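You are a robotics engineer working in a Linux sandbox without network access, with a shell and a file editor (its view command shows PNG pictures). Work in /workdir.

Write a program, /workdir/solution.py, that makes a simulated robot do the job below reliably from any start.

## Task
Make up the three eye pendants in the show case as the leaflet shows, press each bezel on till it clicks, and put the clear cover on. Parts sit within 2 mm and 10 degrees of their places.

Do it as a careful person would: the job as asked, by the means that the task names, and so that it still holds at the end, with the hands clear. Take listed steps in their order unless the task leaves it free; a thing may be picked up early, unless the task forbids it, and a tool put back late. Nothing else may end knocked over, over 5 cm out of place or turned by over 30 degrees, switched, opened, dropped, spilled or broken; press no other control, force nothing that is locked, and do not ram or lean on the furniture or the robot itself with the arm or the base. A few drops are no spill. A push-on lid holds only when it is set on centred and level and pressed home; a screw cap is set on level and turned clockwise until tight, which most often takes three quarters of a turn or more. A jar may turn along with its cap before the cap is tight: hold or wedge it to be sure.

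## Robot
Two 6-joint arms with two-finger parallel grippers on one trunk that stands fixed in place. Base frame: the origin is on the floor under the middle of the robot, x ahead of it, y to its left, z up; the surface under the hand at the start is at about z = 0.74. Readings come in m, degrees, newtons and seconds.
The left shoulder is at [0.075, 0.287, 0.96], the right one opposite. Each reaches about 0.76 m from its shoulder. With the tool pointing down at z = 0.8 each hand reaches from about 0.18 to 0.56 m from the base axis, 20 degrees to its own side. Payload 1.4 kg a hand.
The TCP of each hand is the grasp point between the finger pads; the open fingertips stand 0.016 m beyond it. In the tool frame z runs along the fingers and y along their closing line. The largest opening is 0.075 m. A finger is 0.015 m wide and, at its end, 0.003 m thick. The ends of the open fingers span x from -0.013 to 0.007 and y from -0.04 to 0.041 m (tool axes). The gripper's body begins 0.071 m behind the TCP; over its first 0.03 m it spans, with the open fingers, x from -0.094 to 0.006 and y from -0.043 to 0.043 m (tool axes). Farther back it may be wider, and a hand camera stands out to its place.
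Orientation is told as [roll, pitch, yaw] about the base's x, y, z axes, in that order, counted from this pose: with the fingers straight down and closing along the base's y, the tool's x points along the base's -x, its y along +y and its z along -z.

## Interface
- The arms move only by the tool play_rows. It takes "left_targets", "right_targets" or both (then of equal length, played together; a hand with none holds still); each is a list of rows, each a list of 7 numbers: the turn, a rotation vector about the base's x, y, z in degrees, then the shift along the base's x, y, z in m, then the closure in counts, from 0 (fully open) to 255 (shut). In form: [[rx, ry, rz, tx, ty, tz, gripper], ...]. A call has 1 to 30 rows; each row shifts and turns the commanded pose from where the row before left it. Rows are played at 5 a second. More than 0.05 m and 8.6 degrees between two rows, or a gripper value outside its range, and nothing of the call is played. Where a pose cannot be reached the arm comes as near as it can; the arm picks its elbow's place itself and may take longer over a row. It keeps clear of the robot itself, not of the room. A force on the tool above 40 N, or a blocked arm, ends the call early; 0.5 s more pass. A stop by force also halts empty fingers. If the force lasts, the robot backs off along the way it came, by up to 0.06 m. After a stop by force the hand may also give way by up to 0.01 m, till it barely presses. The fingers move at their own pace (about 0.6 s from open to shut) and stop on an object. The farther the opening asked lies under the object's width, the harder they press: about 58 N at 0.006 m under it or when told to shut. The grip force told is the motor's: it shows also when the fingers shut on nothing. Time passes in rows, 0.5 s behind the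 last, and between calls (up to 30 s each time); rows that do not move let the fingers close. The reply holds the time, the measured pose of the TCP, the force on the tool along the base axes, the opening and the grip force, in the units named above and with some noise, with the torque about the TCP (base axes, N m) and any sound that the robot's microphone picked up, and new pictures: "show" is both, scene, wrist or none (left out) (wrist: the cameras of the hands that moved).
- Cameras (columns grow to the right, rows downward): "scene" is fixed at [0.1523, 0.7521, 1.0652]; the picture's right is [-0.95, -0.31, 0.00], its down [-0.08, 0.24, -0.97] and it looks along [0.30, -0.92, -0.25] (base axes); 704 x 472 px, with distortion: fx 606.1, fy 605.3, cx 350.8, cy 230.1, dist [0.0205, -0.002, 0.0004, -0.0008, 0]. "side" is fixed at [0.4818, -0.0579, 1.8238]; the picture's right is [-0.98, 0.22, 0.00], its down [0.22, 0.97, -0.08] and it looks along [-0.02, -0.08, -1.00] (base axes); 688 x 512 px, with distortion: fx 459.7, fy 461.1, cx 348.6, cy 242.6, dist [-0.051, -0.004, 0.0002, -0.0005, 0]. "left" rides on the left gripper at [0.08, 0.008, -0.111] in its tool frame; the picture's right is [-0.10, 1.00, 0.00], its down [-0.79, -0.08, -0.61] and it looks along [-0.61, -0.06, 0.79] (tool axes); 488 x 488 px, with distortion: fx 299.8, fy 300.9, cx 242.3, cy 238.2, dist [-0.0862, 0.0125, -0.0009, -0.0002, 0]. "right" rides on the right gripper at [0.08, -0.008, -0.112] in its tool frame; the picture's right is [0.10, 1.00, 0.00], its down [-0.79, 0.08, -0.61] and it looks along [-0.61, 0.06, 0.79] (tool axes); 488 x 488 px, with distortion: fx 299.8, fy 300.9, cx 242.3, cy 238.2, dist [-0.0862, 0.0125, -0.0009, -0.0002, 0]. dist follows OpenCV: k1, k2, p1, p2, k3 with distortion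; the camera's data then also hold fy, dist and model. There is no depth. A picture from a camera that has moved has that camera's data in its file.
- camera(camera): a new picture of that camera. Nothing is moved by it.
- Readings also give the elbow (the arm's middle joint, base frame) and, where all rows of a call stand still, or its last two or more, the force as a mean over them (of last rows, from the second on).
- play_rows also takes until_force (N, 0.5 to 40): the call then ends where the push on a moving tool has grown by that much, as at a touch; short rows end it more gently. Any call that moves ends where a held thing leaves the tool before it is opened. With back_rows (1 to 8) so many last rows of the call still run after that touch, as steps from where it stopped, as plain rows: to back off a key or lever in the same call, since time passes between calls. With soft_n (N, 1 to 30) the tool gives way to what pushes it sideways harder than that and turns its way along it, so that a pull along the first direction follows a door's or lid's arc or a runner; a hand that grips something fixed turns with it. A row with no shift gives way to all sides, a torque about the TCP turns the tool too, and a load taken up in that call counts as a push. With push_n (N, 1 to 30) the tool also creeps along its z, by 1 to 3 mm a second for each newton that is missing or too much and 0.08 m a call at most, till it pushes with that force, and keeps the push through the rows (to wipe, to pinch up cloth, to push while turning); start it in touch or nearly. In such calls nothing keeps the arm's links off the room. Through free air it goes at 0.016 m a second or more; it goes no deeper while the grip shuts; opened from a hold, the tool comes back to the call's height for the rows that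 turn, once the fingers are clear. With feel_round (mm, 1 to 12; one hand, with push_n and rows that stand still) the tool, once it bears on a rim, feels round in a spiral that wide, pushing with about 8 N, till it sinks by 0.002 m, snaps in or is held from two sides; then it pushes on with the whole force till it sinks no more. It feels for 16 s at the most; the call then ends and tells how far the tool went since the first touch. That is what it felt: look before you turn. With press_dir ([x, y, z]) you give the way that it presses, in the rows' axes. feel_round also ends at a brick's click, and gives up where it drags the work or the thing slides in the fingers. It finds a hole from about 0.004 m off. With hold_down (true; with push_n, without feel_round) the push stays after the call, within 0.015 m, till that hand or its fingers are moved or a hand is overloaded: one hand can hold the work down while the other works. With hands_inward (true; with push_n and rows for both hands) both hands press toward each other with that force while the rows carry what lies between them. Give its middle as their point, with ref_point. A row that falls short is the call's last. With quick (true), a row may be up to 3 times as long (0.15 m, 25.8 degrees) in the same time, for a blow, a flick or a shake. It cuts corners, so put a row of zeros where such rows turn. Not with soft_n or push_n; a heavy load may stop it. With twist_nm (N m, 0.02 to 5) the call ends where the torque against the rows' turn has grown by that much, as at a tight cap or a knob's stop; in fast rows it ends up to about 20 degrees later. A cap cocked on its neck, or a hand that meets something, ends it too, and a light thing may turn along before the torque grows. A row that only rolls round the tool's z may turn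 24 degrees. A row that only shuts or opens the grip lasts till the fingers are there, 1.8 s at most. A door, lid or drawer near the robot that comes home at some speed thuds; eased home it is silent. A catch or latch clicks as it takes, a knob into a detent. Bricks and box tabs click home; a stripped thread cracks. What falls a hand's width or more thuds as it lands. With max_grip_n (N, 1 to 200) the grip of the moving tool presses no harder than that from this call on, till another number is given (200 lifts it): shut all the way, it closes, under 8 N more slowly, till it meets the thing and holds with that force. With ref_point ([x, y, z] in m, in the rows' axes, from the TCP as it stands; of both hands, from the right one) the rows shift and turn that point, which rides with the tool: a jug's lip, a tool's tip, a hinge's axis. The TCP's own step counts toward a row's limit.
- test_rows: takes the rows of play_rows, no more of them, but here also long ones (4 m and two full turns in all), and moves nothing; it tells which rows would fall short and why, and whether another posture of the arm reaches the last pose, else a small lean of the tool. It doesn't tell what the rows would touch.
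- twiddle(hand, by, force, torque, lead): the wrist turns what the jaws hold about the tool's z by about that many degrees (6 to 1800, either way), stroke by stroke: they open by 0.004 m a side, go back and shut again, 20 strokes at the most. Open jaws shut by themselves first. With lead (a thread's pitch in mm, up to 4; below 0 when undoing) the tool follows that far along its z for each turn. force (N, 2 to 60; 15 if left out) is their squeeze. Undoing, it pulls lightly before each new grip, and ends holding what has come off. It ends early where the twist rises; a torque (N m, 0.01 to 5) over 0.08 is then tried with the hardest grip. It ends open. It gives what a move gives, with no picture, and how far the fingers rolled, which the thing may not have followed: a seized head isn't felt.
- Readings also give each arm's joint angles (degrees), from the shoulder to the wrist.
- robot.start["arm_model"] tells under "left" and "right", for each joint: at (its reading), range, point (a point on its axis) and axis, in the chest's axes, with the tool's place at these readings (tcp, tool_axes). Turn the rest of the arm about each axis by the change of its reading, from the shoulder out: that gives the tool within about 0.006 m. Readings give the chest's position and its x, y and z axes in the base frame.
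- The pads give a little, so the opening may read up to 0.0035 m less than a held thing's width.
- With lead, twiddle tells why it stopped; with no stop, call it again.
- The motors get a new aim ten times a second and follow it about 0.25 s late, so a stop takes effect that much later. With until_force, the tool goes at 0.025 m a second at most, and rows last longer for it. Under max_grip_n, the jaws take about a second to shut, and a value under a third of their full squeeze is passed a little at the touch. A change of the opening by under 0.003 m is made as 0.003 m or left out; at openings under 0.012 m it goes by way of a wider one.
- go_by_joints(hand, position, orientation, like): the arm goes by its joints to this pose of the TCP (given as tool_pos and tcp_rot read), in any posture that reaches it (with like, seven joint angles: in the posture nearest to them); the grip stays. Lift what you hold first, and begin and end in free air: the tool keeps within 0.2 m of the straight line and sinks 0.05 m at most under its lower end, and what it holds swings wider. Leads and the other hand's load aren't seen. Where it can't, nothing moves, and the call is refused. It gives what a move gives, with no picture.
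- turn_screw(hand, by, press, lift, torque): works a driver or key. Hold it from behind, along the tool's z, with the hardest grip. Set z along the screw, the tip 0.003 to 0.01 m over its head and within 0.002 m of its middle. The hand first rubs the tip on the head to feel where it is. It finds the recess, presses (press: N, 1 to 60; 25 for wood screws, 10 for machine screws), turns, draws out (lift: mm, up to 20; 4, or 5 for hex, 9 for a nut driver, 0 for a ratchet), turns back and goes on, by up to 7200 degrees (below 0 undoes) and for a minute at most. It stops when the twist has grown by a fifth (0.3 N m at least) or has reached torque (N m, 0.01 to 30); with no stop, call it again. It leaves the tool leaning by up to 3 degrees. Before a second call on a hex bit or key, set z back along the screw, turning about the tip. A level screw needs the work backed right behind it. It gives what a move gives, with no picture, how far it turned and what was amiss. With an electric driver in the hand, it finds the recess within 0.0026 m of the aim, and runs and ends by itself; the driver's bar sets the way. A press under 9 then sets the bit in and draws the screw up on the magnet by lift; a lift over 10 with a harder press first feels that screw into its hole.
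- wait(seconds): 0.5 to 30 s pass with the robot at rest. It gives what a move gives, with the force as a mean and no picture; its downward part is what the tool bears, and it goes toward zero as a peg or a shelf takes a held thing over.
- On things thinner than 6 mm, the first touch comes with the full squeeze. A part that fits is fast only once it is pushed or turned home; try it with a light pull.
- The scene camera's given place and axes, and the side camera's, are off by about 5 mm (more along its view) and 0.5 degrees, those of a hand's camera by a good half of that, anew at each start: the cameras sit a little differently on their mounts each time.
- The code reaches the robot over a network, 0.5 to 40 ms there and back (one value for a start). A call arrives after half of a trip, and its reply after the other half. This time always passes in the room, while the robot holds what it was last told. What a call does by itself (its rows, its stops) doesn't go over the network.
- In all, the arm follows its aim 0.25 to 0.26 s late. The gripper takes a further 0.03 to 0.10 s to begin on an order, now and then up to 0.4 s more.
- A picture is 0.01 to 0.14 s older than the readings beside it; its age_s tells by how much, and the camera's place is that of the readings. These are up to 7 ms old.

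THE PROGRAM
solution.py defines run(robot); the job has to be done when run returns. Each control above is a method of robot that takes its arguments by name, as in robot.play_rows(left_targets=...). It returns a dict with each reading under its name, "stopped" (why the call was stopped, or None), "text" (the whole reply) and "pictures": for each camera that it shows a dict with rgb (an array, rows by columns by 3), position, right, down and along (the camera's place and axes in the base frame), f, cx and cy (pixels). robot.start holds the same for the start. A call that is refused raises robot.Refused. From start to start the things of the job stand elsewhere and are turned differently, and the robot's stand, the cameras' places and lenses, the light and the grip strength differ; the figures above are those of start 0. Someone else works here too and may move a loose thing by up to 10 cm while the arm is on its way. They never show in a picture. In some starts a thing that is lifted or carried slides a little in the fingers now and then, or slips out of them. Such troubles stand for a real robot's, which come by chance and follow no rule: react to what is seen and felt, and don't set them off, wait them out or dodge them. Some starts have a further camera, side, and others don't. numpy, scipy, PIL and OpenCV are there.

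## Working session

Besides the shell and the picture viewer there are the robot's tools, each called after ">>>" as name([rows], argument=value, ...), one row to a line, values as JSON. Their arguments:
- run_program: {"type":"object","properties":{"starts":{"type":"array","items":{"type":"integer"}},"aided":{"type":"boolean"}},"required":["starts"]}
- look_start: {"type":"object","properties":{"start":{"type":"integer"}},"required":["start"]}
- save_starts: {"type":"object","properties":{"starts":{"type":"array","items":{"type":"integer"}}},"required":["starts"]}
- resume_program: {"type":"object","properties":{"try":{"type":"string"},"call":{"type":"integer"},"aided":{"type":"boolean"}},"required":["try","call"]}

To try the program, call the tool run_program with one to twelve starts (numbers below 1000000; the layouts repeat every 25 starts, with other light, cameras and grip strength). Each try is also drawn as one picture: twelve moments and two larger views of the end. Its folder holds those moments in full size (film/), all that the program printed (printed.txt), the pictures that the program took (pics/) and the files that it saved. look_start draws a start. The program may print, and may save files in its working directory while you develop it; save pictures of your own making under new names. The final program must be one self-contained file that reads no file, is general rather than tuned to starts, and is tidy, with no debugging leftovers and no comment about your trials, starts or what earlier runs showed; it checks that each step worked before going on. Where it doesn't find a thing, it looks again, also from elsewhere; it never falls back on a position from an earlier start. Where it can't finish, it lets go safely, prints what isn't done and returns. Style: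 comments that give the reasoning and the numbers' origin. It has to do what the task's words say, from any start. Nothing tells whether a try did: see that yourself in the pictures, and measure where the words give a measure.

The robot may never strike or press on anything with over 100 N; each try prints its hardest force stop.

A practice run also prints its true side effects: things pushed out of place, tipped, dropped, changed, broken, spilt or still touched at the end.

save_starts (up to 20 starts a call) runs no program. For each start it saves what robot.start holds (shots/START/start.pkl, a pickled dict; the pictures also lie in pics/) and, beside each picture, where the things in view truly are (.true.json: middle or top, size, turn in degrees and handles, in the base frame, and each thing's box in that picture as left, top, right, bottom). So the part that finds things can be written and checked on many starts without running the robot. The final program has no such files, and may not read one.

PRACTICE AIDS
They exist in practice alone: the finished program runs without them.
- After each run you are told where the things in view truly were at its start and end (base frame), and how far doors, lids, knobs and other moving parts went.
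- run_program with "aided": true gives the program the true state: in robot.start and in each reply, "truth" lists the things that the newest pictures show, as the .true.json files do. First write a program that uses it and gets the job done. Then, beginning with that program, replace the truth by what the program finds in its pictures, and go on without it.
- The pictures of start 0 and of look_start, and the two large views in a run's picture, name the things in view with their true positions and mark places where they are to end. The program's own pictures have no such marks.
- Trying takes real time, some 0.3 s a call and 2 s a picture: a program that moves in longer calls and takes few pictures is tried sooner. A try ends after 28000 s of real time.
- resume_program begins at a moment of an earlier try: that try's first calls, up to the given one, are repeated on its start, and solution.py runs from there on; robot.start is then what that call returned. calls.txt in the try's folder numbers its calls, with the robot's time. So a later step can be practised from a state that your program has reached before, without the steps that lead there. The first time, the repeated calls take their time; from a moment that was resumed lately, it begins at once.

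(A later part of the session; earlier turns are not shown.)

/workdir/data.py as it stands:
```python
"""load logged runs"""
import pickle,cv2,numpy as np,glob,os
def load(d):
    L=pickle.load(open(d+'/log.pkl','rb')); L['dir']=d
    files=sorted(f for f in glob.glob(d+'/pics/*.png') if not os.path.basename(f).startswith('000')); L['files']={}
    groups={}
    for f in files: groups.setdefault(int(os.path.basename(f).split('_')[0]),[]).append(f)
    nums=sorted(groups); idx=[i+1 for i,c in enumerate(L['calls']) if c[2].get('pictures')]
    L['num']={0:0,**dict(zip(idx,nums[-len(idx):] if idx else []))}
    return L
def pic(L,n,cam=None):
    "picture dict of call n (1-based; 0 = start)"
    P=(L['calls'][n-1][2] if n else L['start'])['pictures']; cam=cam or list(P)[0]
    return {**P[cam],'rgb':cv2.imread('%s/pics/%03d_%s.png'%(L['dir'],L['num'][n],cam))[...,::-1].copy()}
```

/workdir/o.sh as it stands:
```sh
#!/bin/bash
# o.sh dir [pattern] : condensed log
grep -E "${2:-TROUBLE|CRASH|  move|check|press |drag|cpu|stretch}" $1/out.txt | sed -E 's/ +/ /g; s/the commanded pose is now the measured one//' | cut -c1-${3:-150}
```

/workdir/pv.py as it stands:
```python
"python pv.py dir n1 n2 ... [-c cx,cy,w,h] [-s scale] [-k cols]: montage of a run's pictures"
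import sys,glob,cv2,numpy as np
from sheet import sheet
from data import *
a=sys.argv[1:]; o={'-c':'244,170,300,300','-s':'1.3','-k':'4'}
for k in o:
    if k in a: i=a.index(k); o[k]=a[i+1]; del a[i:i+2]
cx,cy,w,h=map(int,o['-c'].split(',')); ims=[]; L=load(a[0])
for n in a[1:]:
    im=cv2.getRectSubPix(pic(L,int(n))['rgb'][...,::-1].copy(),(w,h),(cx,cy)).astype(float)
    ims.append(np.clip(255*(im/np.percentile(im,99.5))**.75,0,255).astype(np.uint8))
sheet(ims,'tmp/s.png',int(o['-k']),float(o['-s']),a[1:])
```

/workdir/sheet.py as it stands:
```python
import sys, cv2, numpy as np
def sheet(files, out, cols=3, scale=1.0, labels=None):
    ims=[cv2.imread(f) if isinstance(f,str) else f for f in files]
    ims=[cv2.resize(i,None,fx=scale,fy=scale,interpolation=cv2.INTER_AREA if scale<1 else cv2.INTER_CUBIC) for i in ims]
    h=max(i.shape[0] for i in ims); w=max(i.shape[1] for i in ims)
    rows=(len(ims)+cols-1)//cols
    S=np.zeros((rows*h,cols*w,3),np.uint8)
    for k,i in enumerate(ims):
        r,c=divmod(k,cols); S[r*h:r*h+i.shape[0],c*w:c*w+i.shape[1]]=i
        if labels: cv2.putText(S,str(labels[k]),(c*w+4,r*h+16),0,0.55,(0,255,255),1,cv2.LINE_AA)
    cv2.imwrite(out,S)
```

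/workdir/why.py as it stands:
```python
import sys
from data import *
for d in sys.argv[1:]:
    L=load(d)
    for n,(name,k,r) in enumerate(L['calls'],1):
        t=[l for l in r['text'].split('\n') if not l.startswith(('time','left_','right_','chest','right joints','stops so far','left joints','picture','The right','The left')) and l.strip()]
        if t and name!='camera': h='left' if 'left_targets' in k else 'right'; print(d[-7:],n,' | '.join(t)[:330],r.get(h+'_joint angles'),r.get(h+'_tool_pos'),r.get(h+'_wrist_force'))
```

>>> run_program(starts=[100,101,102,103,104,105,106,107,108,111,113,114], aided=true)

```text
start 100: the program ran to its end; ended at 771 s after 516 calls; force stops 0; side effects: none; picture: runs/024_start100/film.png
truly, at the start (base frame, m): show case middle [0.56, -0.04, 0.755], turned -82.0 degrees; locket back middle [0.564, -0.315, 0.744], turned -163.0 degrees; locket eye middle [0.418, -0.084, 0.746], turned -24.0 degrees; locket back middle [0.358, -0.172, 0.744], turned 165.0 degrees; locket eye middle [0.378, 0.284, 0.75], turned 85.0 degrees; locket back middle [0.413, -0.406, 0.744], turned -103.0 degrees; locket eye middle [0.381, 0.073, 0.746], turned 158.0 degrees; case cover middle [0.575, 0.21, 0.766], turned -75.0 degrees; snap bezel middle [0.703, -0.366, 0.745], turned -13.0 degrees; snap bezel middle [0.586, -0.192, 0.745], turned 145.0 degrees; snap bezel middle [0.505, -0.467, 0.745], turned -143.0 degrees; drying board middle [0.424, 0.198, 0.747], turned -82.0 degrees; clay horn middle [0.45, 0.43, 0.76], turned -90.0 degrees; clay horn middle [0.508, 0.43, 0.76], turned -90.0 degrees
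truly, at the end (base frame, m): show case middle [0.559, -0.042, 0.755], turned -81.0 degrees; locket back middle [0.552, 0.014, 0.77], turned -79.0 degrees; locket eye middle [0.548, 0.013, 0.778], turned -3.0 degrees; locket back middle [0.561, -0.041, 0.77], turned -81.0 degrees; locket eye middle [0.556, -0.042, 0.778], turned 90.0 degrees; locket back middle [0.569, -0.097, 0.77], turned -81.0 degrees; locket eye middle [0.565, -0.098, 0.778], turned 179.0 degrees; case cover middle [0.559, -0.041, 0.784], turned -81.0 degrees; snap bezel middle [0.548, 0.013, 0.776], turned 28.0 degrees; snap bezel middle [0.556, -0.042, 0.776], turned 167.0 degrees; snap bezel middle [0.565, -0.098, 0.776], turned -104.0 degrees; drying board middle [0.424, 0.198, 0.747], turned -82.0 degrees; clay horn middle [0.45, 0.43, 0.76], turned -90.0 degrees; clay horn middle [0.508, 0.43, 0.76], turned -90.0 degrees; clay horn middle [0.566, 0.43, 0.76], turned -90.0 degrees; clay eyelid middle [0.533, 0.533, 0.757], turned -94.0 degrees
The three pendants are made up and the cover is on.

start 101: the program ran to its end; ended at 855 s after 587 calls; force stops 0; side effects: none; picture: runs/024_start101/film.png
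truly, at the start (base frame, m): show case middle [0.563, -0.002, 0.755], turned -88.0 degrees; locket back middle [0.363, -0.213, 0.744], turned 84.0 degrees; locket eye middle [0.588, 0.269, 0.746], turned -84.0 degrees; locket back middle [0.599, -0.244, 0.744], turned 87.0 degrees; locket eye middle [0.452, 0.138, 0.746], turned -128.0 degrees; locket back middle [0.461, 0.021, 0.744], turned -108.0 degrees; locket eye middle [0.37, 0.068, 0.746], turned 81.0 degrees; case cover middle [0.643, 0.373, 0.766], turned -20.0 degrees; snap bezel middle [0.511, -0.159, 0.745], turned 132.0 degrees; snap bezel middle [0.481, -0.241, 0.745], turned 22.0 degrees; snap bezel middle [0.385, -0.086, 0.745], turned 148.0 degrees; drying board middle [0.46, 0.285, 0.747], turned -90.0 degrees; clay horn middle [0.45, 0.53, 0.76], turned -90.0 degrees; clay horn middle [0.508, 0.53, 0.76], turned -90.0 degrees; clay horn middle [0.566, 0.53, 0.76], turned -90.0 degrees
truly, at the end (base frame, m): show case middle [0.563, -0.002, 0.755], turned -88.0 degrees; locket back middle [0.563, 0.054, 0.77], turned -88.0 degrees; locket eye middle [0.558, 0.054, 0.778], turned -103.0 degrees; locket back middle [0.565, -0.001, 0.77], turned -88.0 degrees; locket eye middle [0.56, -0.001, 0.778], turned -148.0 degrees; locket back middle [0.567, -0.057, 0.77], turned -88.0 degrees; locket eye middle [0.562, -0.058, 0.778], turned 55.0 degrees; case cover middle [0.563, -0.002, 0.784], turned -88.0 degrees; snap bezel middle [0.558, 0.054, 0.776], turned 142.0 degrees; snap bezel middle [0.56, -0.001, 0.776], turned 42.0 degrees; snap bezel middle [0.562, -0.058, 0.776], turned 138.0 degrees; drying board middle [0.46, 0.285, 0.747], turned -90.0 degrees; clay horn middle [0.45, 0.53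, 0.76], turned -90.0 degrees; clay horn middle [0.508, 0.53, 0.76], turned -90.0 degrees; clay horn middle [0.566, 0.53, 0.76], turned -90.0 degrees; clay horn middle [0.624, 0.53, 0.76], turned -90.0 degrees
The three pendants are made up and the cover is on.

start 102: the program ran to its end; ended at 509 s after 350 calls; force stops 0; side effects: none; picture: runs/024_start102/film.png
truly, at the start (base frame, m): show case middle [0.627, 0.059, 0.755], turned -107.0 degrees; locket back middle [0.466, 0.002, 0.744], turned -161.0 degrees; locket eye middle [0.433, 0.071, 0.746], turned 10.0 degrees; locket back middle [0.539, -0.092, 0.744], turned 77.0 degrees; locket eye middle [0.472, 0.426, 0.746], turned 115.0 degrees; locket back middle [0.478, -0.357, 0.744], turned -146.0 degrees; locket eye middle [0.459, 0.214, 0.746], turned 144.0 degrees; case cover middle [0.628, 0.287, 0.766], turned -102.0 degrees; snap bezel middle [0.414, -0.114, 0.745], turned -105.0 degrees; snap bezel middle [0.688, -0.268, 0.745], turned 62.0 degrees; snap bezel middle [0.371, -0.196, 0.745], turned -12.0 degrees; drying board middle [0.518, 0.324, 0.747], turned -92.0 degrees; clay horn middle [0.5, 0.53, 0.76], turned -90.0 degrees; clay horn middle [0.558, 0.53, 0.76], turned -90.0 degrees
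truly, at the end (base frame, m): show case middle [0.627, 0.059, 0.755], turned -107.0 degrees; locket back middle [0.645, 0.112, 0.77], turned -108.0 degrees; locket eye middle [0.433, 0.071, 0.746], turned 10.0 degrees; locket back middle [0.258, -0.056, 0.744], turned -145.0 degrees; locket eye middle [0.472, 0.426, 0.746], turned 115.0 degrees; locket back middle [0.478, -0.357, 0.744], turned -146.0 degrees; locket eye middle [0.459, 0.214, 0.746], turned 144.0 degrees; case cover middle [0.628, 0.287, 0.766], turned -102.0 degrees; snap bezel middle [0.414, -0.114, 0.745], turned -105.0 degrees; snap bezel middle [0.688, -0.268, 0.745], turned 62.0 degrees; snap bezel middle [0.371, -0.196, 0.745], turned -12.0 degrees; drying board middle [0.518, 0.324, 0.747], turned -92.0 degrees; clay horn middle [0.5, 0.53, 0.76], turned -90.0 degrees; clay horn middle [0.558, 0.53, 0.76], turned -90.0 degrees; clay horn middle [0.616, 0.53, 0.76], turned -90.0 degrees
Stopped, because the silver back is nowhere to be seen. Not in place: silver back, black back, green eye, blue eye, orange eye, gold bezel, silver bezel, black bezel, cover.

start 103: the program ran to its end; ended at 733 s after 487 calls; force stops 0; side effects: none; picture: runs/024_start103/film.png
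truly, at the start (base frame, m): show case middle [0.549, 0.036, 0.755], turned -90.0 degrees; locket back middle [0.566, -0.302, 0.744], turned -87.0 degrees; locket eye middle [0.448, 0.017, 0.746], turned -106.0 degrees; locket back middle [0.648, -0.292, 0.744], turned -100.0 degrees; locket eye middle [0.413, 0.224, 0.746], turned -13.0 degrees; locket back middle [0.507, -0.121, 0.744], turned 158.0 degrees; locket eye middle [0.439, 0.352, 0.746], turned -114.0 degrees; case cover middle [0.696, 0.094, 0.766], turned -80.0 degrees; snap bezel middle [0.462, -0.202, 0.745], turned 153.0 degrees; snap bezel middle [0.564, -0.215, 0.745], turned 47.0 degrees; snap bezel middle [0.477, -0.29, 0.745], turned 56.0 degrees; drying board middle [0.51, 0.235, 0.747], turned -90.0 degrees; clay horn middle [0.5, 0.48, 0.76], turned -90.0 degrees; clay horn middle [0.558, 0.48, 0.76], turned -90.0 degrees; clay horn middle [0.616, 0.48, 0.76], turned -90.0 degrees
truly, at the end (base frame, m): show case middle [0.549, 0.036, 0.755], turned -90.0 degrees; locket back middle [0.551, 0.093, 0.77], turned -89.0 degrees; locket eye middle [0.547, 0.093, 0.778], turned -98.0 degrees; locket back middle [0.551, 0.037, 0.77], turned -86.0 degrees; locket eye middle [0.547, 0.037, 0.778], turned -26.0 degrees; locket back middle [0.551, -0.019, 0.77], turned -90.0 degrees; locket eye middle [0.547, -0.019, 0.778], turned -155.0 degrees; case cover middle [0.549, 0.036, 0.784], turned -90.0 degrees; snap bezel middle [0.547, 0.093, 0.776], turned -177.0 degrees; snap bezel middle [0.547, 0.036, 0.776], turned 75.0 degrees; snap bezel middle [0.547, -0.019, 0.776], turned 86.0 degrees; drying board middle [0.51, 0.235, 0.747], turned -90.0 degrees; clay horn middle [0.5, 0.48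, 0.76], turned -90.0 degrees; clay horn middle [0.558, 0.48, 0.76], turned -90.0 degrees; clay horn middle [0.616, 0.48, 0.76], turned -90.0 degrees; dragon eye middle [0.5, 0.605, 0.75], turned -65.0 degrees
The three pendants are made up and the cover is on.

start 104: the program ran to its end; ended at 860 s after 592 calls; force stops 0; side effects: none; picture: runs/024_start104/film.png
truly, at the start (base frame, m): show case middle [0.597, 0.033, 0.755], turned -112.0 degrees; locket back middle [0.37, -0.084, 0.744], turned 176.0 degrees; locket eye middle [0.359, 0.243, 0.751], turned 53.0 degrees; locket back middle [0.631, -0.173, 0.744], turned -16.0 degrees; locket eye middle [0.402, 0.046, 0.746], turned -1.0 degrees; locket back middle [0.428, -0.006, 0.744], turned -56.0 degrees; locket eye middle [0.645, 0.28, 0.746], turned 129.0 degrees; case cover middle [0.637, 0.412, 0.766], turned -147.0 degrees; snap bezel middle [0.432, -0.28, 0.745], turned 105.0 degrees; snap bezel middle [0.525, -0.176, 0.745], turned 3.0 degrees; snap bezel middle [0.563, -0.292, 0.745], turned 175.0 degrees; drying board middle [0.436, 0.299, 0.747], turned -122.0 degrees; clay horn middle [0.45, 0.53, 0.76], turned -90.0 degrees; clay horn middle [0.508, 0.53, 0.76], turned -90.0 degrees
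truly, at the end (base frame, m): show case middle [0.597, 0.033, 0.755], turned -113.0 degrees; locket back middle [0.621, 0.084, 0.77], turned -110.0 degrees; locket eye middle [0.617, 0.086, 0.778], turned -10.0 degrees; locket back middle [0.599, 0.032, 0.77], turned -114.0 degrees; locket eye middle [0.595, 0.034, 0.778], turned 8.0 degrees; locket back middle [0.578, -0.019, 0.77], turned -111.0 degrees; locket eye middle [0.574, -0.017, 0.778], turned 100.0 degrees; case cover middle [0.598, 0.032, 0.784], turned -113.0 degrees; snap bezel middle [0.617, 0.086, 0.776], turned 134.0 degrees; snap bezel middle [0.595, 0.034, 0.776], turned 33.0 degrees; snap bezel middle [0.574, -0.018, 0.776], turned -154.0 degrees; drying board middle [0.437, 0.299, 0.747], turned -122.0 degrees; clay horn middle [0.45, 0.53, 0.76], turned -90.0 degrees; clay horn middle [0.508, 0.53, 0.76], turned -90.0 degrees; clay horn middle [0.566, 0.53, 0.76], turned -90.0 degrees; clay horn middle [0.624, 0.53, 0.76], turned -90.0 degrees
The three pendants are made up and the cover is on.

start 105: the program ran to its end; ended at 696 s after 471 calls; force stops 0; side effects: none; picture: runs/024_start105/film.png
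truly, at the start (base frame, m): show case middle [0.439, 0.064, 0.755], turned -21.0 degrees; locket back middle [0.515, -0.25, 0.744], turned 160.0 degrees; locket eye middle [0.507, 0.306, 0.756], turned -63.0 degrees; locket back middle [0.558, -0.118, 0.744], turned -101.0 degrees; locket eye middle [0.477, 0.221, 0.754], turned -125.0 degrees; locket back middle [0.637, 0.099, 0.744], turned 93.0 degrees; locket eye middle [0.4, 0.266, 0.746], turned -101.0 degrees; case cover middle [0.614, 0.357, 0.766], turned -64.0 degrees; snap bezel middle [0.655, -0.108, 0.745], turned 116.0 degrees; snap bezel middle [0.412, -0.081, 0.745], turned -20.0 degrees; snap bezel middle [0.649, 0.022, 0.745], turned -113.0 degrees; drying board middle [0.487, 0.299, 0.747], turned -80.0 degrees; clay horn middle [0.45, 0.53, 0.76], turned -90.0 degrees; clay horn middle [0.508, 0.53, 0.76], turned -90.0 degrees
truly, at the end (base frame, m): show case middle [0.439, 0.063, 0.755], turned -21.0 degrees; locket back middle [0.387, 0.086, 0.77], turned -17.0 degrees; locket eye middle [0.386, 0.081, 0.778], turned -89.0 degrees; locket back middle [0.441, 0.065, 0.77], turned -23.0 degrees; locket eye middle [0.438, 0.06, 0.778], turned -89.0 degrees; locket back middle [0.493, 0.044, 0.77], turned -21.0 degrees; locket eye middle [0.491, 0.04, 0.778], turned -132.0 degrees; case cover middle [0.44, 0.064, 0.784], turned -21.0 degrees; snap bezel middle [0.386, 0.082, 0.776], turned 149.0 degrees; snap bezel middle [0.439, 0.06, 0.776], turned 1.0 degrees; snap bezel middle [0.491, 0.04, 0.776], turned -73.0 degrees; drying board middle [0.486, 0.3, 0.747], turned -80.0 degrees; clay horn middle [0.45, 0.53, 0.76], turned -90.0 degrees; clay horn middle [0.508, 0.53, 0.76], turned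 -90.0 degrees; clay horn middle [0.566, 0.53, 0.76], turned -90.0 degrees; clay horn middle [0.624, 0.53, 0.76], turned -90.0 degrees
The three pendants are made up and the cover is on.

start 106: the program ran to its end; ended at 696 s after 471 calls; force stops 0; side effects: none; picture: runs/024_start106/film.png
truly, at the start (base frame, m): show case middle [0.546, -0.124, 0.755], turned 34.0 degrees; locket back middle [0.593, -0.257, 0.744], turned 93.0 degrees; locket eye middle [0.4, 0.105, 0.746], turned 176.0 degrees; locket back middle [0.337, -0.43, 0.744], turned -168.0 degrees; locket eye middle [0.394, 0.212, 0.746], turned -58.0 degrees; locket back middle [0.378, -0.035, 0.744], turned -149.0 degrees; locket eye middle [0.414, 0.268, 0.746], turned 0.0 degrees; case cover middle [0.579, 0.082, 0.766], turned 123.0 degrees; snap bezel middle [0.422, -0.361, 0.745], turned 150.0 degrees; snap bezel middle [0.381, -0.134, 0.745], turned 126.0 degrees; snap bezel middle [0.572, -0.368, 0.745], turned 99.0 degrees; drying board middle [0.46, 0.185, 0.747], turned -90.0 degrees
truly, at the end (base frame, m): show case middle [0.546, -0.123, 0.755], turned 34.0 degrees; locket back middle [0.499, -0.153, 0.77], turned 35.0 degrees; locket eye middle [0.502, -0.157, 0.778], turned 147.0 degrees; locket back middle [0.546, -0.122, 0.77], turned 31.0 degrees; locket eye middle [0.549, -0.126, 0.778], turned -89.0 degrees; locket back middle [0.593, -0.091, 0.77], turned 32.0 degrees; locket eye middle [0.595, -0.094, 0.778], turned -10.0 degrees; case cover middle [0.546, -0.123, 0.784], turned 34.0 degrees; snap bezel middle [0.502, -0.157, 0.776], turned 180.0 degrees; snap bezel middle [0.549, -0.126, 0.776], turned 116.0 degrees; snap bezel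 middle [0.595, -0.095, 0.776], turned 127.0 degrees; clay horn middle [0.45, 0.43, 0.76], turned -90.0 degrees; drying board middle [0.46, 0.185, 0.747], turned -90.0 degrees; clay horn middle [0.508, 0.43, 0.76], turned -90.0 degrees; clay horn middle [0.566, 0.43, 0.76], turned -90.0 degrees; dragon eye middle [0.45, 0.555, 0.75], turned -65.0 degrees
The three pendants are made up and the cover is on.

start 107: the program ran to its end; ended at 666 s after 462 calls; force stops 0; side effects: none; picture: runs/024_start107/film.png
truly, at the start (base frame, m): show case middle [0.553, -0.105, 0.755], turned -98.0 degrees; locket back middle [0.603, -0.27, 0.744], turned 118.0 degrees; locket eye middle [0.591, 0.053, 0.746], turned 68.0 degrees; locket back middle [0.39, -0.383, 0.744], turned -75.0 degrees; locket eye middle [0.425, 0.2, 0.752], turned -138.0 degrees; locket back middle [0.479, -0.291, 0.744], turned -46.0 degrees; locket eye middle [0.369, 0.12, 0.746], turned -77.0 degrees; case cover middle [0.63, 0.312, 0.766], turned 165.0 degrees; snap bezel middle [0.313, -0.049, 0.745], turned 77.0 degrees; snap bezel middle [0.297, -0.21, 0.745], turned 98.0 degrees; snap bezel middle [0.394, -0.115, 0.745], turned 42.0 degrees; drying board middle [0.435, 0.254, 0.747], turned -67.0 degrees; clay horn middle [0.45, 0.48, 0.76], turned -90.0 degrees; clay horn middle [0.508, 0.48, 0.76], turned -90.0 degrees; clay horn middle [0.566, 0.48, 0.76], turned -90.0 degrees
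truly, at the end (base frame, m): show case middle [0.553, -0.105, 0.755], turned -98.0 degrees; locket back middle [0.563, -0.05, 0.77], turned -98.0 degrees; locket eye middle [0.558, -0.049, 0.778], turned 19.0 degrees; locket back middle [0.555, -0.105, 0.77], turned -96.0 degrees; locket eye middle [0.551, -0.105, 0.778], turned 160.0 degrees; locket back middle [0.547, -0.161, 0.77], turned -98.0 degrees; locket eye middle [0.543, -0.16, 0.778], turned -108.0 degrees; case cover middle [0.553, -0.105, 0.784], turned 82.0 degrees; snap bezel middle [0.559, -0.049, 0.776], turned 58.0 degrees; snap bezel middle [0.551, -0.105, 0.776], turned 80.0 degrees; snap bezel middle [0.543, -0.16, 0.776], turned 32.0 degrees; drying board middle [0.435, 0.254, 0.747], turned -67.0 degrees; clay horn middle [0.45, 0.48, 0.76], turned -90.0 degrees; clay horn middle [0.508, 0.48, 0.76], turned -90.0 degrees; clay horn middle [0.566, 0.48, 0.76], turned -90.0 degrees; dragon eye middle [0.45, 0.605, 0.75], turned -65.0 degrees
The three pendants are made up and the cover is on.

start 108: the program ran to its end; ended at 675 s after 449 calls; force stops 0; side effects: none; picture: runs/024_start108/film.png
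truly, at the start (base frame, m): show case middle [0.484, -0.046, 0.755], turned 93.0 degrees; locket back middle [0.312, -0.043, 0.744], turned -142.0 degrees; locket eye middle [0.445, 0.275, 0.761], turned -77.0 degrees; locket back middle [0.606, -0.057, 0.744], turned -121.0 degrees; locket eye middle [0.41, 0.096, 0.746], turned -16.0 degrees; locket back middle [0.588, -0.401, 0.744], turned -36.0 degrees; locket eye middle [0.446, 0.191, 0.75], turned -112.0 degrees; case cover middle [0.639, 0.238, 0.766], turned -22.0 degrees; snap bezel middle [0.426, -0.354, 0.745], turned 74.0 degrees; snap bezel middle [0.606, -0.17, 0.745], turned 7.0 degrees; snap bezel middle [0.476, -0.264, 0.745], turned -113.0 degrees; drying board middle [0.42, 0.223, 0.747], turned -117.0 degrees; clay horn middle [0.45, 0.43, 0.76], turned -90.0 degrees; clay horn middle [0.508, 0.43, 0.76], turned -90.0 degrees
truly, at the end (base frame, m): show case middle [0.484, -0.046, 0.755], turned 93.0 degrees; locket back middle [0.486, -0.102, 0.77], turned 94.0 degrees; locket eye middle [0.491, -0.102, 0.778], turned -116.0 degrees; locket back middle [0.483, -0.046, 0.77], turned 91.0 degrees; locket eye middle [0.488, -0.046, 0.778], turned -34.0 degrees; locket back middle [0.48, 0.01, 0.77], turned 92.0 degrees; locket eye middle [0.484, 0.01, 0.778], turned -114.0 degrees; case cover middle [0.484, -0.046, 0.784], turned -87.0 degrees; snap bezel middle [0.491, -0.102, 0.776], turned 114.0 degrees; snap bezel middle [0.488, -0.046, 0.776], turned 26.0 degrees; snap bezel middle [0.484, 0.01, 0.776], turned -83.0 degrees; drying board middle [0.42, 0.223, 0.747], turned -117.0 degrees; clay horn middle [0.45, 0.43, 0.76], turned -90.0 degrees; clay horn middle [0.508, 0.43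, 0.76], turned -90.0 degrees; clay horn middle [0.566, 0.43, 0.76], turned -90.0 degrees; dragon eye middle [0.45, 0.555, 0.75], turned -65.0 degrees
The three pendants are made up and the cover is on.

start 111: the program ran to its end; ended at 869 s after 595 calls; force stops 0; side effects: none; picture: runs/024_start111/film.png
truly, at the start (base frame, m): show case middle [0.315, 0.063, 0.755], turned -94.0 degrees; locket back middle [0.581, -0.046, 0.744], turned -17.0 degrees; locket eye middle [0.519, 0.145, 0.751], turned -127.0 degrees; locket back middle [0.507, 0.029, 0.744], turned -81.0 degrees; locket eye middle [0.653, 0.038, 0.746], turned 91.0 degrees; locket back middle [0.551, -0.199, 0.744], turned -143.0 degrees; locket eye middle [0.455, 0.304, 0.757], turned -54.0 degrees; case cover middle [0.602, 0.201, 0.766], turned -88.0 degrees; snap bezel middle [0.444, -0.234, 0.745], turned 20.0 degrees; snap bezel middle [0.434, 0.066, 0.745], turned 65.0 degrees; snap bezel middle [0.521, -0.308, 0.745], turned -170.0 degrees; drying board middle [0.471, 0.226, 0.747], turned -70.0 degrees
truly, at the end (base frame, m): show case middle [0.316, 0.063, 0.755], turned -94.0 degrees; locket back middle [0.322, 0.119, 0.77], turned -95.0 degrees; locket eye middle [0.317, 0.12, 0.778], turned -116.0 degrees; locket back middle [0.317, 0.063, 0.77], turned -94.0 degrees; locket eye middle [0.313, 0.063, 0.778], turned 94.0 degrees; locket back middle [0.314, 0.008, 0.77], turned -90.0 degrees; locket eye middle [0.309, 0.008, 0.778], turned -45.0 degrees; case cover middle [0.316, 0.063, 0.784], turned -95.0 degrees; snap bezel middle [0.317, 0.12, 0.776], turned 70.0 degrees; snap bezel middle [0.313, 0.063, 0.776], turned 57.0 degrees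; snap bezel middle [0.309, 0.008, 0.776], turned -110.0 degrees; drying board middle [0.471, 0.226, 0.747], turned -70.0 degrees; clay horn middle [0.5, 0.48, 0.76], turned -90.0 degrees; clay horn middle [0.558, 0.48, 0.76], turned -90.0 degrees; clay horn middle [0.616, 0.48, 0.76], turned -90.0 degrees; dragon eye middle [0.5, 0.605, 0.75], turned -65.0 degrees
The three pendants are made up and the cover is on.

start 113: the program ran to its end; ended at 774 s after 516 calls; force stops 0; side effects: none; picture: runs/024_start113/film.png
truly, at the start (base frame, m): show case middle [0.471, -0.042, 0.755], turned 178.0 degrees; locket back middle [0.629, -0.209, 0.744], turned -42.0 degrees; locket eye middle [0.424, 0.118, 0.746], turned 63.0 degrees; locket back middle [0.419, -0.331, 0.744], turned -77.0 degrees; locket eye middle [0.507, 0.07, 0.746], turned -136.0 degrees; locket back middle [0.626, 0.09, 0.744], turned -127.0 degrees; locket eye middle [0.629, 0.015, 0.746], turned 102.0 degrees; case cover middle [0.657, 0.231, 0.766], turned 83.0 degrees; snap bezel middle [0.448, -0.251, 0.745], turned 180.0 degrees; snap bezel middle [0.69, -0.028, 0.745], turned -1.0 degrees; snap bezel middle [0.383, -0.157, 0.745], turned -32.0 degrees; clay horn middle [0.5, 0.48, 0.76], turned -90.0 degrees; dragon eye middle [0.5, 0.605, 0.75], turned -65.0 degrees; clay horn middle [0.558, 0.48, 0.76], turned -90.0 degrees; drying board middle [0.51, 0.235, 0.747], turned -90.0 degrees; clay eyelid middle [0.583, 0.583, 0.757], turned -94.0 degrees
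truly, at the end (base frame, m): show case middle [0.471, -0.042, 0.755], turned 178.0 degrees; locket back middle [0.528, -0.045, 0.77], turned -178.0 degrees; locket eye middle [0.528, -0.041, 0.778], turned 48.0 degrees; locket back middle [0.472, -0.043, 0.77], turned 179.0 degrees; locket eye middle [0.472, -0.039, 0.778], turned -147.0 degrees; locket back middle [0.416, -0.042, 0.77], turned 179.0 degrees; locket eye middle [0.416, -0.037, 0.778], turned 94.0 degrees; case cover middle [0.472, -0.042, 0.784], turned -1.0 degrees; snap bezel middle [0.528, -0.041, 0.776], turned 148.0 degrees; snap bezel middle [0.472, -0.039, 0.776], turned -7.0 degrees; snap bezel middle [0.416, -0.037, 0.776], turned -13.0 degrees; drying board middle [0.51, 0.235, 0.747], turned -90.0 degrees; clay horn middle [0.5, 0.48, 0.76], turned -90.0 degrees; clay horn middle [0.558, 0.48, 0.76], turned -90.0 degrees; clay horn middle [0.616, 0.48, 0.76], turned -90.0 degrees; dragon eye middle [0.5, 0.605, 0.75], turned -65.0 degrees
The three pendants are made up and the cover is on.

start 114: the program ran to its end; ended at 833 s after 560 calls; force stops 0; side effects: none; picture: runs/024_start114/film.png
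truly, at the start (base frame, m): show case middle [0.568, -0.021, 0.755], turned 7.0 degrees; locket back middle [0.405, -0.026, 0.744], turned -128.0 degrees; locket eye middle [0.521, 0.23, 0.746], turned 18.0 degrees; locket back middle [0.72, -0.17, 0.744], turned 174.0 degrees; locket eye middle [0.638, 0.219, 0.746], turned -153.0 degrees; locket back middle [0.544, -0.218, 0.744], turned -159.0 degrees; locket eye middle [0.362, 0.126, 0.746], turned -96.0 degrees; case cover middle [0.529, 0.119, 0.766], turned 13.0 degrees; snap bezel middle [0.319, -0.185, 0.745], turned 32.0 degrees; snap bezel middle [0.523, -0.325, 0.745], turned -108.0 degrees; snap bezel middle [0.349, -0.297, 0.745], turned 112.0 degrees; clay horn middle [0.45, 0.53, 0.76], turned -90.0 degrees; clay horn middle [0.508, 0.53, 0.76], turned -90.0 degrees; drying board middle [0.46, 0.285, 0.747], turned -90.0 degrees; dragon eye middle [0.45, 0.655, 0.75], turned -65.0 degrees; clay horn middle [0.566, 0.53, 0.76], turned -90.0 degrees
truly, at the end (base frame, m): show case middle [0.569, -0.021, 0.755], turned 7.0 degrees; locket back middle [0.513, -0.026, 0.77], turned 7.0 degrees; locket eye middle [0.513, -0.031, 0.778], turned -12.0 degrees; locket back middle [0.569, -0.019, 0.77], turned 8.0 degrees; locket eye middle [0.57, -0.024, 0.778], turned -171.0 degrees; locket back middle [0.624, -0.013, 0.77], turned 8.0 degrees; locket eye middle [0.624, -0.018, 0.778], turned -120.0 degrees; case cover middle [0.529, 0.119, 0.766], turned 13.0 degrees; snap bezel middle [0.514, -0.031, 0.776], turned 33.0 degrees; snap bezel middle [0.57, -0.024, 0.776], turned -75.0 degrees; snap bezel middle [0.625, -0.017, 0.777], turned 172.0 degrees; leaflet middle [0.803, 0.102, 0.873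], turned -92.0 degrees; drying board middle [0.46, 0.285, 0.747], turned -90.0 degrees; clay horn middle [0.508, 0.53, 0.76], turned -90.0 degrees; clay horn middle [0.566, 0.53, 0.76], turned -90.0 degrees; clay horn middle [0.624, 0.53, 0.76], turned -90.0 degrees
CRASH                                                 ^^^^^^^^^^^^^^^^^^^^^^^^^^^^^
RuntimeError: dev cap
```

```bash
cd /workdir; ./o.sh runs/024_start102 "TROUBLE|CRASH|  move|check|took|stretch|in hand|still|found|examine" 150 | tail -42; echo; ./o.sh runs/024_start114 "TROUBLE|CRASH|  move|check|took|stretch|press" 130 | tail -40
```

```text
215 examine silver back 1.0 0.42 [241.48 -54.66 744.99] -149.0
244 found orange eye 0.91 [449.46 218.1 740.42]
244 found cover 0.9 [619.91 289.76 739.03]
244 found gold bezel 0.88 [ 402.07 -117.1 739.61]
244 found black back 0.88 [ 462.1 -355.59 739.04]
244 found black bezel 0.88 [ 359.29 -201.75 739.51]
244 found silver bezel 0.88 [ 674.72 -269.67 738.97]
244 found green eye 0.87 [424.06 69.39 740.34]
244 found blue eye 0.76 [468.77 429.73 740.46]
244 found silver back 0.26 [ 676.1 -269.99 740.83]
247 examine silver back 0.98 0.08 [ 673.85 -272.25 745.43] -15.0
251 examine silver back 0.96 0.09 [ 674.89 -271.68 745.11] -129.0
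278 found silver bezel 0.93 [ 674.1 -271.46 738.55]
278 found cover 0.92 [619.39 294.01 738.88]
278 found orange eye 0.91 [449.71 220.01 740.32]
278 found green eye 0.89 [423.62 69.71 740.13]
278 found gold bezel 0.85 [ 402.91 -117.85 738.88]
278 found black bezel 0.85 [ 357.81 -200.56 739.13]
278 found blue eye 0.78 [466.34 429.65 740.47]
278 found black back 0.65 [ 461.03 -355.83 739.97]
278 TROUBLE the silver back is nowhere to be seen
307 found cover 0.95 [618.71 294.99 738.88]
307 found silver bezel 0.91 [ 674.7 -273.1 738.31]
307 found black back 0.91 [ 462.54 -356.9 739.77]
307 found orange eye 0.9 [449.49 221.12 740.28]
307 found green eye 0.88 [423.97 71.61 740.24]
307 found gold bezel 0.82 [ 399.14 -118.29 738.53]
307 found black bezel 0.8 [ 355.35 -200.51 738.68]
307 found blue eye 0.78 [466.77 432.45 740.45]
307 found silver back 0.32 [777.29 147.32 740.11]
315 examine silver back 0.33 0.46 [892.54 199.44 739.98] -56.0
342 found green eye 0.92 [424.29 69.27 740.41]
342 found orange eye 0.91 [450.36 217.41 740.49]
342 found cover 0.9 [621.05 289.38 739.16]
342 found black back 0.88 [ 461.91 -357.28 738.76]
342 found gold bezel 0.87 [ 401.25 -116.78 739.39]
342 found black bezel 0.86 [ 358.95 -201.58 739.41]
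342 found silver bezel 0.8 [ 674.53 -271.04 738.5 ]
342 found blue eye 0.76 [467.3 429.64 740.47]
342 found silver back 0.27 [741.59 -93.7 740.98]
345 examine silver back 0.77 0.11 [ 679.93 -270.97 742.89] -166.0
349 TROUBLE the silver back is nowhere to be seen

80 check gold back 0.74 [0.19 0.1 0. ]
83 stretch -10.0 47.5 60.0 20.11 [10.03 75.09 50.11 9.83 7.2 66.39]
94 move silver back right 50.0 45.0 340.0 [ 0.41 -0. 0.74] 
104 TROUBLE the silver back does not lie level in the jaws
114 move silver back right 50.0 20.0 290.0 [ 0.49 -0.12 0.74] 
133 move silver back left 330.0 35.0 310.0 None 
152 TROUBLE a finger has landed on something beside the silver back
158 move silver back right 80.0 30.0 60.0 None 
178 TROUBLE a finger has landed on something beside the silver back
183 move silver back right 340.0 5.0 330.0 [ 0.45 -0.12 0.74] 
202 move silver back left 330.0 35.0 320.0 None 
206 TROUBLE the silver back is not where it was
212 move silver back right 70.0 30.0 60.0 None 
233 check silver back 0.48 [ 0.05 -0.07 -0. ]
236 move black back right 280.0 5.0 60.0 [ 0.45 -0.16 0.74] 
256 move black back left 300.0 40.0 330.0 None 
281 check black back 0.24 [-0.36 -0.08 0. ]
284 move green eye left 350.0 25.0 320.0 None 
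313 check green eye 0.25 [ 0.38 -0.31 -0. ]
316 move blue eye left 350.0 30.0 330.0 None 
343 check blue eye 0.21 [-0.29 0.31 -0. ]
346 move orange eye left 330.0 40.0 330.0 None 
361 TROUBLE the orange eye does not lie level in the jaws
371 move orange eye right 60.0 40.0 30.0 None 
382 TROUBLE the orange eye does not lie level in the jaws
392 move orange eye left 320.0 40.0 330.0 None 
408 TROUBLE the orange eye does not lie level in the jaws
418 move orange eye left 10.0 40.0 330.0 None 
446 check orange eye 0.2 [ 0.3 -0.26 -0. ]
450 move gold bezel right 30.0 20.0 30.0 None 
477 check gold bezel 0.33 [0.73 0.69 0. ]
488 press 16 [-5.3 -2.8 18.3]
493 move silver bezel right 0.0 30.0 30.0 None 
514 check silver bezel 0.24 [0.33 0.35 0. ]
525 press 16 [-4.9 -2.8 19.6]
530 move black bezel right 330.0 40.0 30.0 None 
557 check black bezel 0.07 [ 0.34 0.27 -0. ]
560 TROUBLE the case is not where it was
560 CRASH Traceback (most recent call last):
 if len(s.calls) > 750 or sum(1 for n in NOTES if n[1][:1] == ('TROUBLE',)) > 7: raise RuntimeError('dev cap')
```

```bash
cd /workdir; for d in runs/024_start1{00,01,03,04,05,06,07,08,11,13}; do echo $d; ./o.sh $d "TROUBLE|took|stretch|drag 1" 110; python t36.py $d bad; done
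```

```text
runs/024_start100
195 drag 1 2.58
211 drag 1 2.38
258 TROUBLE the orange eye is not where it was
414 TROUBLE the left arm was stopped: stopped in row 5 (left hand): the held thing left the tool; 
430 TROUBLE the left arm was stopped: stopped in row 5 (left hand): the held thing left the tool; 
183 green eye l 330 25 bad 1.4 true [2.8  0.66] z 0.78 tilt 6 yaw  landed [ 1.1 -0.1 -0.5]
188 green eye l 330 25 bad 1.4 true [2.8  0.66] z 0.78 tilt 6 yaw  landed None
205 green eye l 330 25 bad 1.4 true [2.8  0.66] z 0.78 tilt 6 yaw  landed None
runs/024_start101
99 TROUBLE a finger has landed on something beside the gold back
124 TROUBLE a finger has landed on something beside the gold back
150 TROUBLE a finger has landed on something beside the gold back
184 drag 1 0.62
549 TROUBLE the cover does not come down in its place
177 gold back r 20 35 bad 1.0 true [ 0.48 -0.6 ] z 0.77 tilt 0 yaw 1.0 landed [-0.2  0.3 -0.5]
runs/024_start103
62 TROUBLE the gold back is not where it was
98 drag 1 0.71
121 TROUBLE the right arm was stopped: stopped in row 5 (right hand): the held thing left the tool; 
348 TROUBLE the silver bezel does not come down in its place
451 TROUBLE the cover does not lie level in the jaws
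91 gold back r 29 40 bad 2.0 true [ 0.5 -0.5] z 0.77 tilt 0 yaw 0.0 landed [0.7 0.9 0.2]
151 silver back r 0 35 bad 2.0 true [-0.5 -0. ] z 0.77 tilt 0 yaw 0.0 landed [0.7 0.6 0.3]
runs/024_start104
116 TROUBLE the silver back does not lie level in the jaws
225 TROUBLE the green eye is not where it was
248 TROUBLE a finger has landed on something beside the green eye
304 TROUBLE the blue eye does not lie level in the jaws
393 drag 1 1.4
499 drag 1 1.2
97 gold back l 350 29 bad 1.1 true [-0.54  0.36] z 0.77 tilt 0 yaw 3.0 landed [ 0.2 -0.8 -0.2]
387 orange eye l 330 29 bad 1.6 true [ 2.84 -1.16] z 0.78 tilt 6 yaw  landed [ 0.2 -0.3  1.4]
493 silver bezel r 29 40 bad 1.0 true [1.76 1.83] z 0.778 tilt 6 yaw  landed [1.  0.5 1.9]
runs/024_start105
92 TROUBLE a finger has landed on something beside the blue eye
180 drag 1 3.64
173 silver back r 70 20 bad 1.5 true [ 1.1  -0.24] z 0.773 tilt 5 yaw -5.0 landed [0.6 0.3 0.9]
runs/024_start106
241 TROUBLE the orange eye is not where it was
runs/024_start107
190 TROUBLE the green eye is not where it was
runs/024_start108
234 drag 1 1.41
226 green eye l 320 29 bad 1.7 true [ 2.05 -1.73] z 0.78 tilt 7 yaw  landed [ 0.9 -0.6  0.7]
runs/024_start111
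109 stretch 20.0 50.0 -45.0 25.26 [-25.85 72.92 49.61 5.46 -16.53 -60.63]
112 TROUBLE the blue eye is not where it was
294 TROUBLE the jaws shut to 0 mm, which is not the blue eye
315 TROUBLE a finger has landed on something beside the blue eye
335 TROUBLE the jaws shut to 0 mm, which is not the blue eye
384 TROUBLE the blue eye does not come down in its place
runs/024_start113
199 drag 1 1.34
253 TROUBLE the orange eye does not lie level in the jaws
314 TROUBLE the gold bezel has slid in the jaws
362 stretch 20.0 50.0 -60.0 16.1 [ 22.7 78.36 46.2 9.86 -14.99 -73. ]
386 TROUBLE the silver bezel does not lie level in the jaws
191 green eye r 29 25 bad 2.0 true [-1.57 -2.03] z 0.78 tilt 7 yaw  landed [-0.9 -0.4 -0.9]
293 orange eye l 320 25 bad 1.0 true [ 1.36 -1.97] z 0.78 tilt 5 yaw  landed [ 0.2 -0.7  1.2]
298 orange eye l 320 25 bad 1.0 true [ 1.36 -1.97] z 0.78 tilt 5 yaw  landed None
```

```bash
cd /workdir; ./o.sh runs/024_start102 "TROUBLE|CRASH|  move|check|took|stretch|in hand|still|found silver back|examine|track|straddle|gripped" 150 | sed -n 1,60p; python why.py runs/024_start102 | cut -c1-250
```

```text
46 found silver back 0.8 [533.39 -95.21 739.78]
49 examine green eye 0.97 1 [419.07 74.31 736.83] 0.0
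52 examine blue eye 0.92 1 [461.37 435.84 738.5 ] -0.0
55 examine orange eye 0.9 1 [450.18 218.38 740.55] 0.0
58 examine gold back 1.0 0.9 [455.82 5.75 738.46] -162.0
58 move gold back left 310.0 35.0 0.0 None 
61 track 0.73 0.32 [ 6.79 -7.5 -1.04]
66 track 0.6 0.0 [-1.21 -3.85 -0.79]
69 track 0.54 0.0 [ 0.72 -0.24 -0.23]
69 straddle [5.6 1.21 1.52] 4.03 0.43 [-1.9 1.3 4. ]
74 track 0.69 0.0 [ 0.71 -2.16 -0.7 ]
74 straddle [3.12 0.34 0.92] 2.38 0.59 [-0.1 1.8 4.6]
75 gripped 35.4 21.0
75 TROUBLE the jaws shut to 35 mm, which is not the gold back
81 examine gold back 1.0 0.91 [453.82 3.78 738.22] -164.0
81 move gold back left 270.0 30.0 330.0 None 
84 track 0.92 0.55 [0.23 1.33 3.04]
88 track 0.98 0.05 [-1.51 0.93 -0.95]
88 straddle [ 0.33 0.45 -0.29] -0.97 -0.65 [-0.3 0.8 3.1]
89 gripped 37.9 21.3
91 in hand 1.0 0.16 [ 0.2 0.1 0. 0.44 0.18 -0. ] 37.7
93 still 0.97 [-0.14 -0.33 0. ] 37.7
107 check gold back 0.53 [ 0.57 -0.38 0. ]
111 examine silver back 0.46 0.29 [554.84 -87.05 738.1 ] -37.0
113 examine silver back 0.88 0.78 [535.02 -91.88 738.56] 77.0
113 move silver back right 350.0 15.0 110.0 [ 0.3 -0.04 0.74] 
116 track 0.96 0.52 [-3.1 -4.77 -0.2 ]
121 track 0.81 0.72 [-1.4 0.18 -0.49]
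121 straddle [-2.33 0.43 -0.31] -1.85 -3.98 [0.3 0.2 3.3]
122 gripped 37.7 21.5
124 in hand 0.66 0.81 [-0.06 -0.11 -0. 0.51 -0.56 0. ] 37.7
133 examine silver back 0.77 0.75 [304.14 -41.05 739.02] -163.0
133 move silver back left 290.0 35.0 350.0 None 
137 track 0.65 0.06 [ 2.05 -14.44 -0.43]
141 track 0.65 -0.0 [ 2.19 -8.8 -0.28]
144 track 0.73 -0.0 [ 0.2 -0.41 -0.25]
149 track 0.77 -0.0 [-0.87 2.27 0.27]
152 track 0.77 -0.0 [-0.35 0.86 0.25]
152 straddle [6. 0.51 4.73] 4.73 3.31 [-1.7 3.7 6.4]
152 TROUBLE a finger has landed on something beside the silver back
159 examine silver back 0.81 0.58 [305.17 -43.32 738.86] -163.0
159 move silver back left 250.0 35.0 310.0 None 
162 track 0.67 0.06 [ -2.23 -10.03 -0.96]
166 track 0.75 0.28 [-3.76 -2.77 -0.77]
169 track 0.73 0.35 [-0.19 -0.03 0.01]
174 track 0.79 0.36 [-0.28 -0.89 -0.37]
177 track 0.73 0.36 [-0.07 -0.16 -0.14]
177 straddle [1.55 3.84 6.43] 6.43 3.06 [0.1 1. 4.7]
177 TROUBLE a finger has landed on something beside the silver back
184 examine silver back 0.71 0.43 [304.91 -43.41 740.18] -163.0
184 move silver back right 60.0 5.0 80.0 [ 0.3 -0.08 0.74] 
188 track 0.77 0.6 [-1.68 2.32 2.19]
194 track 0.77 0.64 [-0.76 -0.75 0.11]
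194 straddle [ 0.05 -0.49 -0.22] -1.76 0.73 [-0.4 -0.8 4.5]
195 gripped 37.7 26.4
197 in hand 0.55 0.82 [-0.11 0.17 -1. 0.03 -0.54 -0.01] 37.6
206 examine silver back 0.73 0.78 [301.66 -78.95 738.95] -143.0
206 move silver back left 300.0 35.0 340.0 None 
210 track 0.02 0.0 [22.59 -5.38 -0.18]
210 TROUBLE the silver back is not where it was
```

```bash
cd /workdir; sed -n '/^210/,/^22[0-9]/p' runs/024_start102/out.txt | cut -c1-150 | head -20; python pv.py runs/024_start102 133 137 152 177 206 210 213 215 -c 244,244,488,488 -s .75
```

```text
210    track 0.02 0.0 [22.59 -5.38 -0.18]
210 TROUBLE the silver back is not where it was
212 fit_in silver back
215    examine silver back 1.0 0.42 [241.48 -54.66 744.99] -149.0
244  found orange eye 0.91 [449.46 218.1  740.42]
244  found cover 0.9 [619.91 289.76 739.03]
244  found gold bezel 0.88 [ 402.07 -117.1   739.61]
244  found black back 0.88 [ 462.1  -355.59  739.04]
244  found black bezel 0.88 [ 359.29 -201.75  739.51]
244  found silver bezel 0.88 [ 674.72 -269.67  738.97]
244  found green eye 0.87 [424.06  69.39 740.34]
244  found blue eye 0.76 [468.77 429.73 740.46]
244  found silver back 0.26 [ 676.1  -269.99  740.83]
247    examine silver back 0.98 0.08 [ 673.85 -272.25  745.43] -15.0
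251    examine silver back 0.96 0.09 [ 674.89 -271.68  745.11] -129.0
278  found silver bezel 0.93 [ 674.1  -271.46  738.55]
278  found cover 0.92 [619.39 294.01 738.88]
278  found orange eye 0.91 [449.71 220.01 740.32]
278  found green eye 0.89 [423.62  69.71 740.13]
278  found gold bezel 0.85 [ 402.91 -117.85  738.88]Traceback (most recent call last):
  File "/workdir/pv.py", line 10, in <module>
    im=cv2.getRectSubPix(pic(L,int(n))['rgb'][...,::-1].copy(),(w,h),(cx,cy)).astype(float)
                         ~~~^^^^^^^^^^
  File "/workdir/data.py", line 13, in pic
    P=(L['calls'][n-1][2] if n else L['start'])['pictures']; cam=cam or list(P)[0]
                                                                        ~~~~~~~^^^
IndexError: list index out of range
```

View /workdir/tmp/s.png

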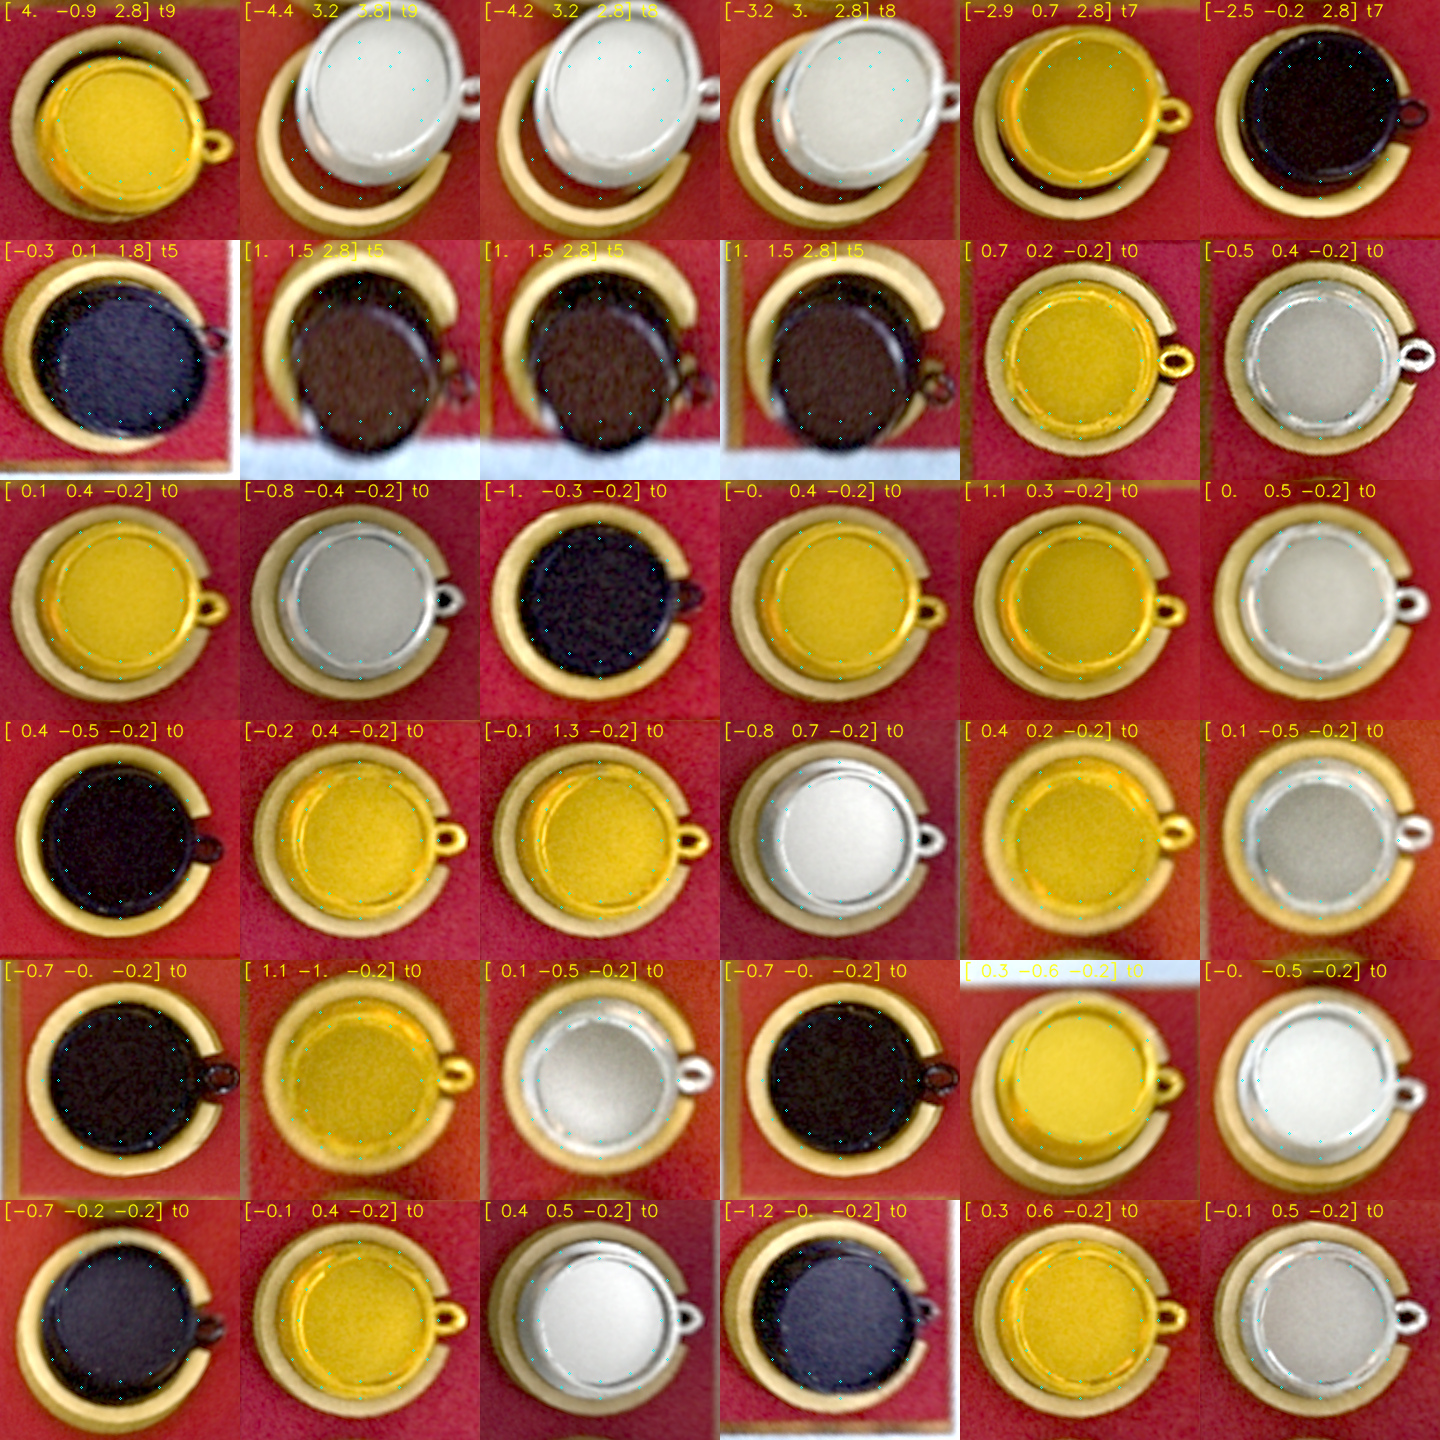

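```bash
cd /workdir; python - <<'EOF'
from data import *
L=load('runs/024_start102'); print([n for n in L['num'] if 200<n<250])
EOF
python pv.py runs/024_start102 133 137 152 177 206 210 215 217 -c 244,244,488,488 -s .7 && echo ok
```

```text
[206, 210, 215, 217, 220, 222, 224, 226, 228, 230, 234, 236, 238, 240, 242, 244, 247, 249]
ok
```

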